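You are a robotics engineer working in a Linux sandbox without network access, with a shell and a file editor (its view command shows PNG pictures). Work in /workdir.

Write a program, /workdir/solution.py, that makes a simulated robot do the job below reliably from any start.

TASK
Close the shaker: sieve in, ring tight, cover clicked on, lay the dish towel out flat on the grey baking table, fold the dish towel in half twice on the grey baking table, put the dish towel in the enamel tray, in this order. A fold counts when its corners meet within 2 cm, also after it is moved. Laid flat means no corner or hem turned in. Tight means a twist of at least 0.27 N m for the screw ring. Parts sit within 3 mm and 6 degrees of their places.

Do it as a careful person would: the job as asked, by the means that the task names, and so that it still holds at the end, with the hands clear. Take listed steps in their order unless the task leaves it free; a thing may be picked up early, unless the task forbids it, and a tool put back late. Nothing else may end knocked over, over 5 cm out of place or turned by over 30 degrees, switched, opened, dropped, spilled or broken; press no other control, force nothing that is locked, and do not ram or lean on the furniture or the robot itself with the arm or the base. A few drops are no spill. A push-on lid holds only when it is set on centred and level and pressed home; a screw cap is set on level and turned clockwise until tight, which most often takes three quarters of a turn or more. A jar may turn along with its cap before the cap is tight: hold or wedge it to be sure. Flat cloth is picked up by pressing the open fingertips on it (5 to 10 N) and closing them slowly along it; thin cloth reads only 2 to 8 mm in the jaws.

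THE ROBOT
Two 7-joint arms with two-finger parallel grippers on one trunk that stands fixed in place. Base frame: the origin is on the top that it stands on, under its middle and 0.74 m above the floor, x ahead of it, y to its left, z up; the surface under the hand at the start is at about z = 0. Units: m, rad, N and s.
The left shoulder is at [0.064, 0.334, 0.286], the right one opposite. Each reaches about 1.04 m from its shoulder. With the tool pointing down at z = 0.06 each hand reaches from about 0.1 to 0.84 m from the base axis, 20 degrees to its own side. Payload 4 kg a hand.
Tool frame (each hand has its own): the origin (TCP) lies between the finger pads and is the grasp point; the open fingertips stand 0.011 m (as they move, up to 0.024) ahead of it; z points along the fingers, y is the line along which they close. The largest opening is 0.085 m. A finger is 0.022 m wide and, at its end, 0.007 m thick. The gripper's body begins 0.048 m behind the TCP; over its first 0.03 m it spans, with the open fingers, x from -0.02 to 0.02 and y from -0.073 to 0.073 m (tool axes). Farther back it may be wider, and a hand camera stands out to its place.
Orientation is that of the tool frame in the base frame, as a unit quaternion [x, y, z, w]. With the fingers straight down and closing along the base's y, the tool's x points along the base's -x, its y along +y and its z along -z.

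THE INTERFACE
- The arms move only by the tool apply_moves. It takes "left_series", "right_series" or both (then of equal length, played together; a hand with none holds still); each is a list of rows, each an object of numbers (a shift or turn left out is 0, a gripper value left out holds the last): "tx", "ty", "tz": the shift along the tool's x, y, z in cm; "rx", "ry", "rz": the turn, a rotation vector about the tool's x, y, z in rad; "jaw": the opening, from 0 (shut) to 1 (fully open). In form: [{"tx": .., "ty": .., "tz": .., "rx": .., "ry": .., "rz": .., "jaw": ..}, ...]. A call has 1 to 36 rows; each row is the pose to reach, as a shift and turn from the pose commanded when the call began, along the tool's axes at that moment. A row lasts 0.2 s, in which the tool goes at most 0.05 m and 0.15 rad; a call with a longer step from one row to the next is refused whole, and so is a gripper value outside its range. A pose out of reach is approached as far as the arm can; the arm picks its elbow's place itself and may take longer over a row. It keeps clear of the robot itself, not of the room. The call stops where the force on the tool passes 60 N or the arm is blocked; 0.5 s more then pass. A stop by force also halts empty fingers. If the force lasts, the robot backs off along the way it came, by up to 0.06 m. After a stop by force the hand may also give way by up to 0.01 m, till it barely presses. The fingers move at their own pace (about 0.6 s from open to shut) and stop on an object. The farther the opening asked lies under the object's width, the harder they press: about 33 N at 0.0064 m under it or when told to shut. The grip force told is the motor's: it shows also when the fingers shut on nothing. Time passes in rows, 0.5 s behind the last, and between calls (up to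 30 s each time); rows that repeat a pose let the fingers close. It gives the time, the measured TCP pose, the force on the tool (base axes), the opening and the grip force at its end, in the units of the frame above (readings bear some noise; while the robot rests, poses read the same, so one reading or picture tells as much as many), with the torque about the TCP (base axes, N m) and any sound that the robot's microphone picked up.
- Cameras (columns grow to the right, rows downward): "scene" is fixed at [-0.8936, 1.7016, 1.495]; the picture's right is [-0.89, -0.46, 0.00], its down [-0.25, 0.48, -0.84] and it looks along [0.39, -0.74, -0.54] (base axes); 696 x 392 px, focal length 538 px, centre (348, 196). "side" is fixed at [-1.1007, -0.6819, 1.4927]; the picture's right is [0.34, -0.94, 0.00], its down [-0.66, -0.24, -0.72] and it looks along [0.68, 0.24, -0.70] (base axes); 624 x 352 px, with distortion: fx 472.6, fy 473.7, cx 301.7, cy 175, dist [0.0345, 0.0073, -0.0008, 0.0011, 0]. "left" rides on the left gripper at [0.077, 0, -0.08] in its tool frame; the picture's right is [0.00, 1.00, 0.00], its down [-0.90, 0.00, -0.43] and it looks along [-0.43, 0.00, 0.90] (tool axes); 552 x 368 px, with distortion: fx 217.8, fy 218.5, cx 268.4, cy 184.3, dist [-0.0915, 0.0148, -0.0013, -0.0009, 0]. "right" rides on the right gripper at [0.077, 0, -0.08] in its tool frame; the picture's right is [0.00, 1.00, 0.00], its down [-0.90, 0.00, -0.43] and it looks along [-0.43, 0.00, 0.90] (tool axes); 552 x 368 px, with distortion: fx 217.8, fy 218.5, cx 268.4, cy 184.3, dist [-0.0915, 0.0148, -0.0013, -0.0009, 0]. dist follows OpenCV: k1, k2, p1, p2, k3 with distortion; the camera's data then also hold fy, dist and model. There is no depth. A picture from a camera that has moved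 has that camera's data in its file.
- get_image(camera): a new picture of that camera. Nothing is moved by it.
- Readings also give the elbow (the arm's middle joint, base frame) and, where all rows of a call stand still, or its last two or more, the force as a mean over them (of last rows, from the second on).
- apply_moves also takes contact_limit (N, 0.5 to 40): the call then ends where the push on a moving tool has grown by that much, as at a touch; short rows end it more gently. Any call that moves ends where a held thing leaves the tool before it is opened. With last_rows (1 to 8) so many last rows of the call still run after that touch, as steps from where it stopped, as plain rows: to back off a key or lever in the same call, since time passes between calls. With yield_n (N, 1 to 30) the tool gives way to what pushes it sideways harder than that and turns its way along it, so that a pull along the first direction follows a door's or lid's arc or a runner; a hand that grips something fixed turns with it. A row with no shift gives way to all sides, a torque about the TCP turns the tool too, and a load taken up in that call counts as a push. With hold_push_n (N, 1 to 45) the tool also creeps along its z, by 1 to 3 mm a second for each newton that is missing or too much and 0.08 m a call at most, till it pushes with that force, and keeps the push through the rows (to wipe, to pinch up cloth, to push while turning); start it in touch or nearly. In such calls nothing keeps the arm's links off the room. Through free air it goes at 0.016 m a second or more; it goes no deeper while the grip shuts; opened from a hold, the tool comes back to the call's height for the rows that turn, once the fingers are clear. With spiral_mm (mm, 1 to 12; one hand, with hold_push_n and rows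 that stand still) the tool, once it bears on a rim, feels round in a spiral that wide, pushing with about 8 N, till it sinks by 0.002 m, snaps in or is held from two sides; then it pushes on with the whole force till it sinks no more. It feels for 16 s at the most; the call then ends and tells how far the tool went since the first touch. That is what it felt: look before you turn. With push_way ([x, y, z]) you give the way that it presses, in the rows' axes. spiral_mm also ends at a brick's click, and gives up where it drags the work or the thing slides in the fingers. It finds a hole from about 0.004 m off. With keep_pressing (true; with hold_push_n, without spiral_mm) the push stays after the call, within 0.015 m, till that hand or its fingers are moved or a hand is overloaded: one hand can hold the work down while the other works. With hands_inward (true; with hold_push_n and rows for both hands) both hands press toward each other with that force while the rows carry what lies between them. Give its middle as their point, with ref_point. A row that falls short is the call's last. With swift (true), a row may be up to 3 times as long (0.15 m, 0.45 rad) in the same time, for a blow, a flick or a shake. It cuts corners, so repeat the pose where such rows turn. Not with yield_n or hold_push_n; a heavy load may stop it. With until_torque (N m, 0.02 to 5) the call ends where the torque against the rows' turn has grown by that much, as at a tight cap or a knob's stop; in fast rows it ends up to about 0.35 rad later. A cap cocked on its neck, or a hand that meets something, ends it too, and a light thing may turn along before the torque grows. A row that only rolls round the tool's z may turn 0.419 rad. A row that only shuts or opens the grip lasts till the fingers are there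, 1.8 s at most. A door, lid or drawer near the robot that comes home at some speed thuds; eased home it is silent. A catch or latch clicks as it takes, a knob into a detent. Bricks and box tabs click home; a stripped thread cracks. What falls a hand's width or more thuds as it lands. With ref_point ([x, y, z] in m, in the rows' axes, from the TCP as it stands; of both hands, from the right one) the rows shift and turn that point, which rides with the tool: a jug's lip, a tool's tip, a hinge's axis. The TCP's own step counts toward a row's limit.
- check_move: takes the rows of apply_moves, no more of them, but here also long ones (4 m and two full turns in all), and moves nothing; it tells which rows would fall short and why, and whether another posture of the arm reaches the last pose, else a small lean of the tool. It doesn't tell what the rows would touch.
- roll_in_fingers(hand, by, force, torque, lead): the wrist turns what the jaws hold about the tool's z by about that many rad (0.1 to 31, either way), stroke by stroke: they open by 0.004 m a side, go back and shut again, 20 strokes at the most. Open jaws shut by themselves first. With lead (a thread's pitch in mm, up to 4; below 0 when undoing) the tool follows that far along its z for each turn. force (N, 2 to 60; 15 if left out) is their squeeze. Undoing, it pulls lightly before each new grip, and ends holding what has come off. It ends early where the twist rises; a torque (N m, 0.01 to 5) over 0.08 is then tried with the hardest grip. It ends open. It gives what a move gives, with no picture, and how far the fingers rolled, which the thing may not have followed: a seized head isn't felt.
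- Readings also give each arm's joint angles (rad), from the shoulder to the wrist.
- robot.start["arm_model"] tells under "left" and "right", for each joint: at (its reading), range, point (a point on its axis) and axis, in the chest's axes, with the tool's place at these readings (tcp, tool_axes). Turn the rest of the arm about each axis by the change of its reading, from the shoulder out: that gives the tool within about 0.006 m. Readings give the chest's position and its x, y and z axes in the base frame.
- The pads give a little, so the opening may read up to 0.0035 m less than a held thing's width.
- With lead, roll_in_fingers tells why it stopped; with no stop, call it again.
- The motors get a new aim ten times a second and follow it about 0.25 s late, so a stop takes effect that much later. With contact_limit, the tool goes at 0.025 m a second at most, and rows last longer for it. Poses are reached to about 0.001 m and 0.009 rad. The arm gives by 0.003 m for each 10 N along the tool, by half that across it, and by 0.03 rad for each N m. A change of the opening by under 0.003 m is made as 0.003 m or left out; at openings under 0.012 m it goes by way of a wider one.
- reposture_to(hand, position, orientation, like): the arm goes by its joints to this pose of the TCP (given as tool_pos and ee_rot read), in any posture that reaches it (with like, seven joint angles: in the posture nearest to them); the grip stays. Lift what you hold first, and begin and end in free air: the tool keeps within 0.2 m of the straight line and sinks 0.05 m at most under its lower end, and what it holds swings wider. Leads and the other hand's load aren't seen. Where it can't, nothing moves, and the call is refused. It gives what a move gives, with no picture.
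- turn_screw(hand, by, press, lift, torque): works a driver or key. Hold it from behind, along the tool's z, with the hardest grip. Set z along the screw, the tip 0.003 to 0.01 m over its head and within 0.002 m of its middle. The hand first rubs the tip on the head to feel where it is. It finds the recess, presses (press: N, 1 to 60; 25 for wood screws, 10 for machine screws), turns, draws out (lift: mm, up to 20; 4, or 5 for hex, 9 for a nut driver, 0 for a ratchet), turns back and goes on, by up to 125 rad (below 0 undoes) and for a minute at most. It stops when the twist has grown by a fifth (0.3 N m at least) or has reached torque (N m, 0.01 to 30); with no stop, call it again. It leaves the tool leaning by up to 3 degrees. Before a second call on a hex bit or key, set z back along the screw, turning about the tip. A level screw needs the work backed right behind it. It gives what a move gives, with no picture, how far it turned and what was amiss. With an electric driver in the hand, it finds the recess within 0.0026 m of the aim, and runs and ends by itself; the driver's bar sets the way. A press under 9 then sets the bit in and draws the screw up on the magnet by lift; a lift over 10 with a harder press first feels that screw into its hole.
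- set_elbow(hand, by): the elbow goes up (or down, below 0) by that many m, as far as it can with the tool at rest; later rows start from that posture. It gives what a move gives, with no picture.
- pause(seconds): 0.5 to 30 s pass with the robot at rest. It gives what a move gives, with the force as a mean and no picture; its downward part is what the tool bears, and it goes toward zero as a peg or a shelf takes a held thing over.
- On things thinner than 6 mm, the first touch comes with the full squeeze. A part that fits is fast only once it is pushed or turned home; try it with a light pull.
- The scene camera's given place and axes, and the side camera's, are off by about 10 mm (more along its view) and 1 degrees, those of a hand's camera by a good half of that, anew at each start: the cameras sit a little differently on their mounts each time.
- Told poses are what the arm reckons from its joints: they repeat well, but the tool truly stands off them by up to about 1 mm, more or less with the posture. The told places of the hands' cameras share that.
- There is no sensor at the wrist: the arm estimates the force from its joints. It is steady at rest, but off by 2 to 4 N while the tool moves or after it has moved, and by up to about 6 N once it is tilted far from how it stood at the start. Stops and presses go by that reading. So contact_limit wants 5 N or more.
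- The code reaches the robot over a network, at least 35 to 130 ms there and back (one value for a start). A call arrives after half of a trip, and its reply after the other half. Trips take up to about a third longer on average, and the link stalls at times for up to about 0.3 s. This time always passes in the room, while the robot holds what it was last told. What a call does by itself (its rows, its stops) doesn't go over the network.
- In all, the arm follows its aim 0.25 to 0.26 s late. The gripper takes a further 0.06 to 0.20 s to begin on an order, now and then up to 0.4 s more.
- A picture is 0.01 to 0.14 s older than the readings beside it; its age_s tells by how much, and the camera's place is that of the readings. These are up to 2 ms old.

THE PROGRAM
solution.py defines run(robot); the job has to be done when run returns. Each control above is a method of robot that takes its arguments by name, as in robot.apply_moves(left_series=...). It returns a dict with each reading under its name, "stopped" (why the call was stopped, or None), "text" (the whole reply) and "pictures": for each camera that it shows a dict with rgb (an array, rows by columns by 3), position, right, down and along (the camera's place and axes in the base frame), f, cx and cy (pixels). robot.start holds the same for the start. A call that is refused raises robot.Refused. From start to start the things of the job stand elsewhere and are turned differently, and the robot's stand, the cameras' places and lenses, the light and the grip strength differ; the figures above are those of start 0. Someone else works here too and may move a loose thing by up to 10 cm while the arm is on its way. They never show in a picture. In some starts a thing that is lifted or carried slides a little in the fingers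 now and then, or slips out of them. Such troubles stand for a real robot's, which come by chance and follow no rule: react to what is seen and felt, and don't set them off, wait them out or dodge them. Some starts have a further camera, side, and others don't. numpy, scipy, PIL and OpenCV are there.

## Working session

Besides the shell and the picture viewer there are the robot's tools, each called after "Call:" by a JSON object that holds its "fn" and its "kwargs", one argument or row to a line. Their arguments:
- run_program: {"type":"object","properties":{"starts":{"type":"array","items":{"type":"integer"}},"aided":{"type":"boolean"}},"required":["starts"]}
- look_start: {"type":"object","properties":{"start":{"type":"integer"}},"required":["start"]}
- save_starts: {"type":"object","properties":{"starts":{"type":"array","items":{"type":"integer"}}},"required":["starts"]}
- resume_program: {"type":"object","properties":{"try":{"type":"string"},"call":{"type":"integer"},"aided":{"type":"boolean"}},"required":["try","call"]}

Start 0 reads:
time: 0.0
left_tool_pos: [0.4595, -0.0201, 0.3889]
left_ee_rot: [0.0, 1.0, -0.001, 0.0]
left_force: [0.0, 0.0, 0.0]
left_moment: [0.0, 0.0, 0.0]
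left_gripper_width: 0.0851
left_gripper_force: 0.1
left_joint angles: [0.73, 0.553, 0.026, 0.843, -0.014, 1.745, 2.433]
left_elbow: [0.2289, 0.187, 0.644]
right_tool_pos: [0.4091, -0.4759, 0.3027]
right_ee_rot: [-0.001, 1.0, -0.001, 0.0]
right_force: [0.0, 0.0, 0.0]
right_moment: [0.0, 0.0, 0.0]
right_gripper_width: 0.0851
right_gripper_force: 0.0
right_joint angles: [0.401, 0.251, 1.018, 1.695, -0.22, 1.318, -2.482]
right_elbow: [0.164, -0.295, 0.692]
chest position: [0.0002, -0.0002, 0.2858]
chest axes: [[1.0, 0.0004, 0.0], [-0.0004, 1.0, 0.0], [0.0, 0.0, 1.0]]
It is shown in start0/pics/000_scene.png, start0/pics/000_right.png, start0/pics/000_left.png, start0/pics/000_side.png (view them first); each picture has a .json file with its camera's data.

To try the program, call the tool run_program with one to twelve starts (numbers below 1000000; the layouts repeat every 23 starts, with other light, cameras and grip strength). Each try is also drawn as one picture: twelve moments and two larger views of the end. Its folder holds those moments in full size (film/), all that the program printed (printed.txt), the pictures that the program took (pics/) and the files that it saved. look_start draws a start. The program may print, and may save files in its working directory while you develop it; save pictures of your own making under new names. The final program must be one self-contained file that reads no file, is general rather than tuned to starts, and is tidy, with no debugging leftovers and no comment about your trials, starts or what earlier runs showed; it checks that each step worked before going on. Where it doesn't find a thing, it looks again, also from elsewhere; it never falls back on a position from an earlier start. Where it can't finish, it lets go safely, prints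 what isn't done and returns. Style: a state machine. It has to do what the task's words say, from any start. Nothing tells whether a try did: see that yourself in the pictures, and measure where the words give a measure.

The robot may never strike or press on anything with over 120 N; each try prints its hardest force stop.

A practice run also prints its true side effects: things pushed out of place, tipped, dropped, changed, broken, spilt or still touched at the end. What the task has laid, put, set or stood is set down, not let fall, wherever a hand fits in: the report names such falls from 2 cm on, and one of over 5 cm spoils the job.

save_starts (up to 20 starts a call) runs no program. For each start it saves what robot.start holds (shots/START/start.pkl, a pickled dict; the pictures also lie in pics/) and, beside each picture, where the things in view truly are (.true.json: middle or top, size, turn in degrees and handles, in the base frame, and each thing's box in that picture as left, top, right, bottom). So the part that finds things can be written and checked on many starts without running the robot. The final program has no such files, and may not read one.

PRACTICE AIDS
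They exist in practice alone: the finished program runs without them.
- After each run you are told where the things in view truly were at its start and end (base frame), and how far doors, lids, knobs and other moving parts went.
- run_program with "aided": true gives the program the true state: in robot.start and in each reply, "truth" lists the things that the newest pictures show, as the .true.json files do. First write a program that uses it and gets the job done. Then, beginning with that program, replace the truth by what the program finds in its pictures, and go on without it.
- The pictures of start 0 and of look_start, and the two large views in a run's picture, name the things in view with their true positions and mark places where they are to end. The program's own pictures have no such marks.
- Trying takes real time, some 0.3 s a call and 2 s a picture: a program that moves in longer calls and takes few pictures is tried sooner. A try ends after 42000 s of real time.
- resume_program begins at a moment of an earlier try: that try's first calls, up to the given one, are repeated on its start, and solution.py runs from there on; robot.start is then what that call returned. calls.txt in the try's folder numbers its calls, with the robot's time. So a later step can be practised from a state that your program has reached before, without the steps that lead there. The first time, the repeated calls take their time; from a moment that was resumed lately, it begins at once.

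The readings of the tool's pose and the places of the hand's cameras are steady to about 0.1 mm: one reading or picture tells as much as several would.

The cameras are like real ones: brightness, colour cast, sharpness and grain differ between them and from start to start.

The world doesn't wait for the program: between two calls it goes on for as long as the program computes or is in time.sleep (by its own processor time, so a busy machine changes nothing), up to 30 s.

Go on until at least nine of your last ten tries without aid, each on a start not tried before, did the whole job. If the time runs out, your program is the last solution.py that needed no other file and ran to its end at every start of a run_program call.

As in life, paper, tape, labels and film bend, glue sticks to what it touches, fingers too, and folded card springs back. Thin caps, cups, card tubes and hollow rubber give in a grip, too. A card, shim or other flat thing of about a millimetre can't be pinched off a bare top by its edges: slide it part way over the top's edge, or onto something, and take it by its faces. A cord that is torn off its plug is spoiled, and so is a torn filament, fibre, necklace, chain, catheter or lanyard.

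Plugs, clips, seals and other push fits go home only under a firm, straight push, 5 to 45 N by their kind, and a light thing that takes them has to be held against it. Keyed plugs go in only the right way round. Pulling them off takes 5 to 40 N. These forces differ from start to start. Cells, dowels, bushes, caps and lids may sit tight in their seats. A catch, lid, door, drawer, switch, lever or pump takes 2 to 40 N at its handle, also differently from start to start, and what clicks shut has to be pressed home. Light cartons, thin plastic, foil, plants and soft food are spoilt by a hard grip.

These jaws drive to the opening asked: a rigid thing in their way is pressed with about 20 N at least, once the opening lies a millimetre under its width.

```bash
cd /workdir; ls -laR . | head -50; for f in start0/pics/*.json; do echo $f; cat $f; echo; done; nproc; free -g; python3 -c "import numpy, scipy, cv2, PIL; print(numpy.__version__, scipy.__version__, cv2.__version__, PIL.__version__)"; python3 --version; pip list 2>/dev/null
```

```text
.:
total 16
drwxr-xr-x  4 agent agent 4096 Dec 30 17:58 .
drwxr-xr-x 22 root  root  4096 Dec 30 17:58 ..
drwxr-xr-x  2 agent agent 4096 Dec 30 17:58 pics
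drwxr-xr-x  3 agent agent 4096 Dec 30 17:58 start0

./pics:
total 8
drwxr-xr-x 2 agent agent 4096 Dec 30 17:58 .
drwxr-xr-x 4 agent agent 4096 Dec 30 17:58 ..

./start0:
total 12
drwxr-xr-x 3 agent agent 4096 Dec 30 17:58 .
drwxr-xr-x 4 agent agent 4096 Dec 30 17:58 ..
drwxr-xr-x 2 agent agent 4096 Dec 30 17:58 pics

./start0/pics:
total 1168
drwxr-xr-x 2 agent agent   4096 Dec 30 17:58 .
drwxr-xr-x 3 agent agent   4096 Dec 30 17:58 ..
-rw-r--r-- 1 agent agent    275 Jan  1  1970 000_left.json
-rw-r--r-- 1 agent agent 205120 Jan  1  1970 000_left.png
-rw-r--r-- 1 agent agent    277 Jan  1  1970 000_right.json
-rw-r--r-- 1 agent agent 291691 Jan  1  1970 000_right.png
-rw-r--r-- 1 agent agent    199 Jan  1  1970 000_scene.json
-rw-r--r-- 1 agent agent 365708 Jan  1  1970 000_scene.png
-rw-r--r-- 1 agent agent    277 Jan  1  1970 000_side.json
-rw-r--r-- 1 agent agent 297546 Jan  1  1970 000_side.png
start0/pics/000_left.json
{"position": [0.3821, -0.0196, 0.4698], "right": [-0.0012, 1.0, -0.0013], "down": [0.9023, 0.0017, 0.431], "along": [0.431, -0.0005, -0.9023], "f": 217.8, "cx": 268.4, "cy": 184.3, "fy": 218.5, "dist": [-0.0915, 0.0148, -0.0013, -0.0009, 0], "model": "radial", "age_s": 0.02}
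start0/pics/000_right.json
{"position": [0.3321, -0.4764, 0.3822], "right": [-0.0019, 1.0, -0.0013], "down": [0.9024, 0.0022, 0.4309], "along": [0.4309, -0.0004, -0.9024], "f": 217.8, "cx": 268.4, "cy": 184.3, "fy": 218.5, "dist": [-0.0915, 0.0148, -0.0013, -0.0009, 0], "model": "radial", "age_s": 0.04}
start0/pics/000_scene.json
{"position": [-0.8936, 1.7016, 1.495], "right": [-0.8856, -0.4645, 0.0], "down": [-0.2522, 0.4808, -0.8398], "along": [0.3901, -0.7437, -0.5429], "f": 538.5, "cx": 348.0, "cy": 196.0, "age_s": 0.022}
start0/pics/000_side.json
{"position": [-1.1007, -0.6819, 1.4927], "right": [0.3393, -0.9407, 0.0], "down": [-0.655, -0.2363, -0.7178], "along": [0.6752, 0.2436, -0.6963], "f": 472.6, "cx": 301.7, "cy": 175.0, "fy": 473.7, "dist": [0.0345, 0.0073, -0.0008, 0.0011, 0], "model": "radial", "age_s": 0.048}
2
               total        used        free      shared  buff/cache   available
Mem:               3           0           3           0           0           3
Swap:              0           0           0
2.3.5 1.16.1 4.12.0 12.3.0
Python 3.13.15
```

View /workdir/start0/pics/000_scene.png

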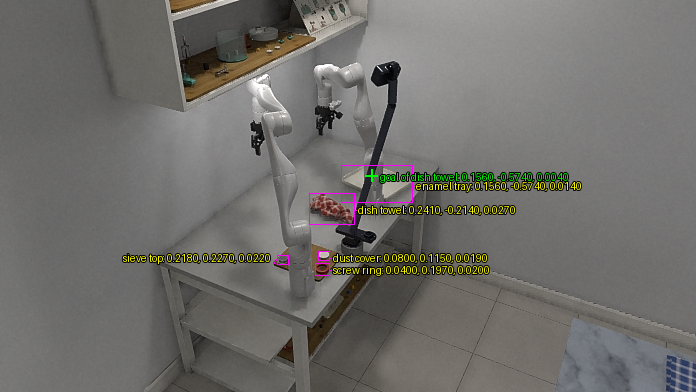

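View /workdir/start0/pics/000_right.png

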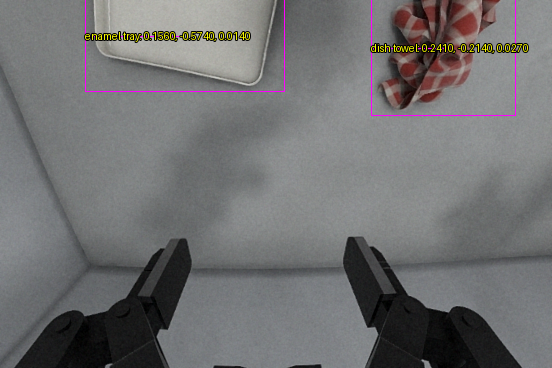

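View /workdir/start0/pics/000_left.png

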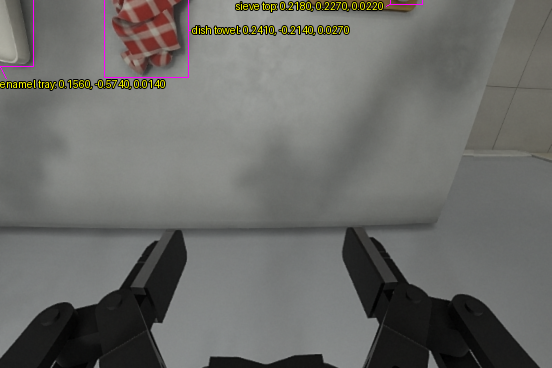

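View /workdir/start0/pics/000_side.png

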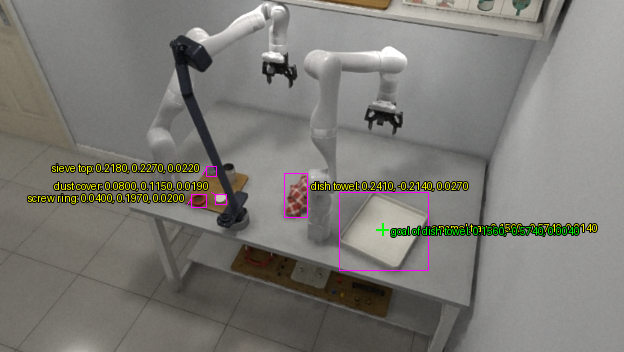

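Call:
{"fn": "save_starts", "kwargs": {
  "starts": [0,1,2,3,4,5,6,7,8,9,10,11,12,13,14,15,16,17,18,19]
}}

```text
shots/0: start.pkl, pics/000_scene.true.json, pics/000_right.true.json, pics/000_left.true.json, pics/000_side.true.json
shots/1: start.pkl, pics/000_scene.true.json, pics/000_right.true.json, pics/000_left.true.json, pics/000_side.true.json
shots/2: start.pkl, pics/000_scene.true.json, pics/000_right.true.json, pics/000_left.true.json, pics/000_side.true.json
shots/3: start.pkl, pics/000_scene.true.json, pics/000_right.true.json, pics/000_left.true.json, pics/000_side.true.json
shots/4: start.pkl, pics/000_scene.true.json, pics/000_right.true.json, pics/000_left.true.json, pics/000_side.true.json
shots/5: start.pkl, pics/000_scene.true.json, pics/000_right.true.json, pics/000_left.true.json, pics/000_side.true.json
shots/6: start.pkl, pics/000_scene.true.json, pics/000_right.true.json, pics/000_left.true.json, pics/000_side.true.json
shots/7: start.pkl, pics/000_scene.true.json, pics/000_right.true.json, pics/000_left.true.json, pics/000_side.true.json
shots/8: start.pkl, pics/000_scene.true.json, pics/000_right.true.json, pics/000_left.true.json, pics/000_side.true.json
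shots/9: start.pkl, pics/000_scene.true.json, pics/000_right.true.json, pics/000_left.true.json, pics/000_side.true.json
shots/10: start.pkl, pics/000_scene.true.json, pics/000_right.true.json, pics/000_left.true.json, pics/000_side.true.json
shots/11: start.pkl, pics/000_scene.true.json, pics/000_right.true.json, pics/000_left.true.json, pics/000_side.true.json
shots/12: start.pkl, pics/000_scene.true.json, pics/000_right.true.json, pics/000_left.true.json, pics/000_side.true.json
shots/13: start.pkl, pics/000_scene.true.json, pics/000_right.true.json, pics/000_left.true.json, pics/000_side.true.json
shots/14: start.pkl, pics/000_scene.true.json, pics/000_right.true.json, pics/000_left.true.json, pics/000_side.true.json
shots/15: start.pkl, pics/000_scene.true.json, pics/000_right.true.json, pics/000_left.true.json, pics/000_side.true.json
shots/16: start.pkl, pics/000_scene.true.json, pics/000_right.true.json, pics/000_left.true.json, pics/000_side.true.json
shots/17: start.pkl, pics/000_scene.true.json, pics/000_right.true.json, pics/000_left.true.json, pics/000_side.true.json
shots/18: start.pkl, pics/000_scene.true.json, pics/000_right.true.json, pics/000_left.true.json, pics/000_side.true.json
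shots/19: start.pkl, pics/000_scene.true.json, pics/000_right.true.json, pics/000_left.true.json, pics/000_side.true.json
```

Call:
{"fn": "save_starts", "kwargs": {
  "starts": [20,21,22]
}}

```text
shots/20: start.pkl, pics/000_scene.true.json, pics/000_right.true.json, pics/000_left.true.json, pics/000_side.true.json
shots/21: start.pkl, pics/000_scene.true.json, pics/000_right.true.json, pics/000_left.true.json, pics/000_side.true.json
shots/22: start.pkl, pics/000_scene.true.json, pics/000_right.true.json, pics/000_left.true.json, pics/000_side.true.json
```

```bash
cd /workdir; ls -R shots/0; for f in shots/0/pics/*.true.json; do echo $f; cat $f; echo; done; python3 - <<'E'
import pickle
s=pickle.load(open('shots/0/start.pkl','rb'))
for k,v in s.items():
    if k=='pictures':
        for c,p in v.items(): print(c,{a:(b if a!='rgb' else b.shape) for a,b in p.items()})
    else: print(k,repr(v))
E
```

```text
shots/0:
pics
start.pkl

shots/0/pics:
000_left.json
000_left.png
000_left.true.json
000_right.json
000_right.png
000_right.true.json
000_scene.json
000_scene.png
000_scene.true.json
000_side.json
000_side.png
000_side.true.json
shots/0/pics/000_left.true.json
{"time_s": 0.0, "things": [{"name": "sieve top", "centre": [0.218, 0.227, 0.022], "size": [0.052, 0.052, 0.019], "yaw": -108.0, "tilt": 0, "foot_top_z": [0.012, 0.031], "box": [390, -19, 422, 4]}, {"name": "screw ring", "centre": [0.04, 0.197, 0.02], "size": [0.061, 0.061, 0.015], "yaw": 28.0, "tilt": 0, "foot_top_z": [0.012, 0.027]}, {"name": "dust cover", "centre": [0.08, 0.115, 0.019], "size": [0.049, 0.049, 0.013], "yaw": -90.0, "tilt": 0, "foot_top_z": [0.012, 0.025]}, {"name": "dish towel", "centre": [0.241, -0.214, 0.027], "corners": [[0.115, -0.237, 0.003], [0.339, -0.291, 0.001], [0.323, -0.165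, 0.029], [0.103, -0.17, 0.003]], "top_z": 0.088, "own_corners": [[0.339, -0.291, 0.001], [0.203, -0.223, 0.001], [0.115, -0.237, 0.003], [0.339, -0.244, 0.043]], "lies_open": 0.16, "box": [104, -22, 188, 77]}, {"name": "grey baking table", "top": [0.33, -0.23, 0.0], "size": [1.39, 0.8], "yaw": 90.0}, {"name": "towel tray", "top": [0.156, -0.574, 0.004], "size": [0.244, 0.304], "yaw": -103.0}, {"name": "enamel tray", "centre": [0.156, -0.574, 0.014], "size": [0.25, 0.31, 0.028], "yaw": -103.0, "tilt": 0, "foot_top_z": [0.0, 0.028], "box": [-21, -12, 33, 66]}]}
shots/0/pics/000_right.true.json
{"time_s": 0.0, "things": [{"name": "sieve top", "centre": [0.218, 0.227, 0.022], "size": [0.052, 0.052, 0.019], "yaw": -108.0, "tilt": 0, "foot_top_z": [0.012, 0.031]}, {"name": "screw ring", "centre": [0.04, 0.197, 0.02], "size": [0.061, 0.061, 0.015], "yaw": 28.0, "tilt": 0, "foot_top_z": [0.012, 0.027]}, {"name": "dust cover", "centre": [0.08, 0.115, 0.019], "size": [0.049, 0.049, 0.013], "yaw": -90.0, "tilt": 0, "foot_top_z": [0.012, 0.025]}, {"name": "dish towel", "centre": [0.241, -0.214, 0.027], "corners": [[0.115, -0.237, 0.003], [0.339, -0.291, 0.001], [0.323, -0.165, 0.029], [0.103, -0.17, 0.003]], "top_z": 0.088, "own_corners": [[0.339, -0.291, 0.001], [0.203, -0.223, 0.001], [0.115, -0.237, 0.003], [0.339, -0.244, 0.043]], "lies_open": 0.16, "box": [371, -21, 515, 115]}, {"name": "grey baking table", "top": [0.33, -0.23, 0.0], "size": [1.39, 0.8], "yaw": 90.0}, {"name": "towel tray", "top": [0.156, -0.574, 0.004], "size": [0.244, 0.304], "yaw": -103.0}, {"name": "enamel tray", "centre": [0.156, -0.574, 0.014], "size": [0.25, 0.31, 0.028], "yaw": -103.0, "tilt": 0, "foot_top_z": [0.0, 0.028], "box": [85, -24, 284, 91]}]}
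shots/0/pics/000_scene.true.json
{"time_s": 0.0, "things": [{"name": "sieve top", "centre": [0.218, 0.227, 0.022], "size": [0.052, 0.052, 0.019], "yaw": -108.0, "tilt": 0, "foot_top_z": [0.012, 0.031], "box": [277, 255, 288, 264]}, {"name": "screw ring", "centre": [0.04, 0.197, 0.02], "size": [0.061, 0.061, 0.015], "yaw": 28.0, "tilt": 0, "foot_top_z": [0.012, 0.027], "box": [315, 263, 329, 275]}, {"name": "dust cover", "centre": [0.08, 0.115, 0.019], "size": [0.049, 0.049, 0.013], "yaw": -90.0, "tilt": 0, "foot_top_z": [0.012, 0.025], "box": [318, 251, 329, 260]}, {"name": "dish towel", "centre": [0.241, -0.214, 0.027], "corners": [[0.115, -0.237, 0.003], [0.339, -0.291, 0.001], [0.323, -0.165, 0.029], [0.103, -0.17, 0.003]], "top_z": 0.088, "own_corners": [[0.339, -0.291, 0.001], [0.203, -0.223, 0.001], [0.115, -0.237, 0.003], [0.339, -0.244, 0.043]], "lies_open": 0.16, "box": [309, 193, 354, 224]}, {"name": "grey baking table", "top": [0.33, -0.23, 0.0], "size": [1.39, 0.8], "yaw": 90.0}, {"name": "towel tray", "top": [0.156, -0.574, 0.004], "size": [0.244, 0.304], "yaw": -103.0}, {"name": "enamel tray", "centre": [0.156, -0.574, 0.014], "size": [0.25, 0.31, 0.028], "yaw": -103.0, "tilt": 0, "foot_top_z": [0.0, 0.028], "box": [341, 165, 412, 202]}]}
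shots/0/pics/000_side.true.json
{"time_s": 0.0, "things": [{"name": "sieve top", "centre": [0.218, 0.227, 0.022], "size": [0.052, 0.052, 0.019], "yaw": -108.0, "tilt": 0, "foot_top_z": [0.012, 0.031], "box": [206, 166, 216, 176]}, {"name": "screw ring", "centre": [0.04, 0.197, 0.02], "size": [0.061, 0.061, 0.015], "yaw": 28.0, "tilt": 0, "foot_top_z": [0.012, 0.027], "box": [191, 194, 206, 207]}, {"name": "dust cover", "centre": [0.08, 0.115, 0.019], "size": [0.049, 0.049, 0.013], "yaw": -90.0, "tilt": 0, "foot_top_z": [0.012, 0.025], "box": [215, 194, 226, 204]}, {"name": "dish towel", "centre": [0.241, -0.214, 0.027], "corners": [[0.115, -0.237, 0.003], [0.339, -0.291, 0.001], [0.323, -0.165, 0.029], [0.103, -0.17, 0.003]], "top_z": 0.088, "own_corners": [[0.339, -0.291, 0.001], [0.203, -0.223, 0.001], [0.115, -0.237, 0.003], [0.339, -0.244, 0.043]], "lies_open": 0.16, "box": [284, 173, 307, 217]}, {"name": "grey baking table", "top": [0.33, -0.23, 0.0], "size": [1.39, 0.8], "yaw": 90.0}, {"name": "towel tray", "top": [0.156, -0.574, 0.004], "size": [0.244, 0.304], "yaw": -103.0}, {"name": "enamel tray", "centre": [0.156, -0.574, 0.014], "size": [0.25, 0.31, 0.028], "yaw": -103.0, "tilt": 0, "foot_top_z": [0.0, 0.028], "box": [339, 192, 428, 270]}]}
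stopped None
text 'time: 0.0\nleft_tool_pos: [0.4595, -0.0201, 0.3889]\nleft_ee_rot: [0.0, 1.0, -0.001, 0.0]\nleft_force: [0.0, 0.0, 0.0]\nleft_moment: [0.0, 0.0, 0.0]\nleft_gripper_width: 0.0851\nleft_gripper_force: 0.1\nleft_joint angles: [0.73, 0.553, 0.026, 0.843, -0.014, 1.745, 2.433]\nleft_elbow: [0.2289, 0.187, 0.644]\nright_tool_pos: [0.4091, -0.4759, 0.3027]\nright_ee_rot: [-0.001, 1.0, -0.001, 0.0]\nright_force: [0.0, 0.0, 0.0]\nright_moment: [0.0, 0.0, 0.0]\nright_gripper_width: 0.0851\nright_gripper_force: 0.0\nright_joint angles: [0.401, 0.251, 1.018, 1.695, -0.22, 1.318, -2.482]\nright_elbow: [0.164, -0.295, 0.692]\nchest position: [0.0002, -0.0002, 0.2858]\nchest axes: [[1.0, 0.0004, 0.0], [-0.0004, 1.0, 0.0], [0.0, 0.0, 1.0]]'
time 0.0
left_tool_pos [0.4595, -0.0201, 0.3889]
left_ee_rot [0.0, 1.0, -0.001, 0.0]
left_force [0.0, 0.0, 0.0]
left_moment [0.0, 0.0, 0.0]
left_gripper_width 0.0851
left_gripper_force 0.1
left_joint angles [0.73, 0.553, 0.026, 0.843, -0.014, 1.745, 2.433]
left_elbow [0.2289, 0.187, 0.644]
right_tool_pos [0.4091, -0.4759, 0.3027]
right_ee_rot [-0.001, 1.0, -0.001, 0.0]
right_force [0.0, 0.0, 0.0]
right_moment [0.0, 0.0, 0.0]
right_gripper_width 0.0851
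right_gripper_force 0.0
right_joint angles [0.401, 0.251, 1.018, 1.695, -0.22, 1.318, -2.482]
right_elbow [0.164, -0.295, 0.692]
chest position [0.0002, -0.0002, 0.2858]
chest axes [[1.0, 0.0004, 0.0], [-0.0004, 1.0, 0.0], [0.0, 0.0, 1.0]]
scene {'position': array([-0.8936,  1.7016,  1.495 ]), 'right': array([-0.8856, -0.4645,  0.    ]), 'down': array([-0.2522,  0.4808, -0.8398]), 'along': array([ 0.3901, -0.7437, -0.5429]), 'f': 538.5, 'cx': 348.0, 'cy': 196.0, 'age_s': 0.022, 'rgb': (392, 696, 3)}
right {'position': array([ 0.3321, -0.4764,  0.3822]), 'right': array([-0.0019,  1.    , -0.0013]), 'down': array([0.9024, 0.0022, 0.4309]), 'along': array([ 4.309e-01, -4.000e-04, -9.024e-01]), 'f': 217.8, 'cx': 268.4, 'cy': 184.3, 'fy': 218.5, 'dist': array([-0.0915,  0.0148, -0.0013, -0.0009,  0.    ]), 'model': 'radial', 'age_s': 0.04, 'rgb': (368, 552, 3)}
left {'position': array([ 0.3821, -0.0196,  0.4698]), 'right': array([-0.0012,  1.    , -0.0013]), 'down': array([0.9023, 0.0017, 0.431 ]), 'along': array([ 4.310e-01, -5.000e-04, -9.023e-01]), 'f': 217.8, 'cx': 268.4, 'cy': 184.3, 'fy': 218.5, 'dist': array([-0.0915,  0.0148, -0.0013, -0.0009,  0.    ]), 'model': 'radial', 'age_s': 0.02, 'rgb': (368, 552, 3)}
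side {'position': array([-1.1007, -0.6819,  1.4927]), 'right': array([ 0.3393, -0.9407,  0.    ]), 'down': array([-0.655 , -0.2363, -0.7178]), 'along': array([ 0.6752,  0.2436, -0.6963]), 'f': 472.6, 'cx': 301.7, 'cy': 175.0, 'fy': 473.7, 'dist': array([ 0.0345,  0.0073, -0.0008,  0.0011,  0.    ]), 'model': 'radial', 'age_s': 0.048, 'rgb': (352, 624, 3)}
arm_model {'left': {'at': [0.7292, 0.55344, 0.02653, 0.8423, -0.01449, 1.74481, 2.43229], 'range': [[-3.05433, 3.05433], [-2.19911, 2.19911], [-3.05433, 3.05433], [0.03491, 2.53073], [-3.05433, 3.05433], [-2.04204, 2.04204], [-3.05433, 3.05433]], 'point': [[0.06, 0.33, -0.1283], [0.0636, 0.334, 0.0], [0.1503, 0.2651, 0.179], [0.2286, 0.1866, 0.3579], [0.3802, 0.0481, 0.3941], [0.4593, -0.02, 0.4126], [0.4593, -0.0203, 0.2451]], 'axis': [[0.0, 0.0, -1.0], [0.6662, 0.7457, 0.0], [0.392, -0.3502, 0.8507], [0.6492, 0.7605, 0.0139], [0.7474, -0.6412, 0.1743], [0.6512, 0.7589, -0.0003], [0.0006, -0.001, -1.0]], 'slides': [False, False, False, False, False, False, False], 'tcp': [0.4594, -0.0204, 0.1031], 'tool_axes': [[-1.0, -0.0002, -0.0006], [-0.0002, 1.0, -0.001], [0.0006, -0.001, -1.0]]}, 'right': {'at': [0.40108, 0.2508, 1.01805, 1.69524, -0.21939, 1.31755, -2.48273], 'range': [[-3.05433, 3.05433], [-2.19911, 2.19911], [-3.05433, 3.05433], [0.03491, 2.53073], [-3.05433, 3.05433], [-2.04204, 2.04204], [-3.05433, 3.05433]], 'point': [[0.06, -0.33, -0.1283], [0.0621, -0.3349, 0.0], [0.1127, -0.3204, 0.2038], [0.1643, -0.2949, 0.4063], [0.3275, -0.4133, 0.3529], [0.4087, -0.4759, 0.3265], [0.4089, -0.4759, 0.1591]], 'axis': [[0.0, 0.0, 1.0], [-0.3904, 0.9206, 0.0], [-0.2285, -0.0969, -0.9687], [0.554, 0.8053, -0.2112], [-0.766, 0.5924, 0.2495], [0.6117, 0.7911, -0.0006], [-0.0005, 0.0011, 1.0]], 'slides': [False, False, False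, False, False, False, False], 'tcp': [0.409, -0.4761, 0.017], 'tool_axes': [[-1.0, -0.0008, -0.0005], [-0.0008, 1.0, -0.0011], [0.0005, -0.0011, -1.0]]}}
```

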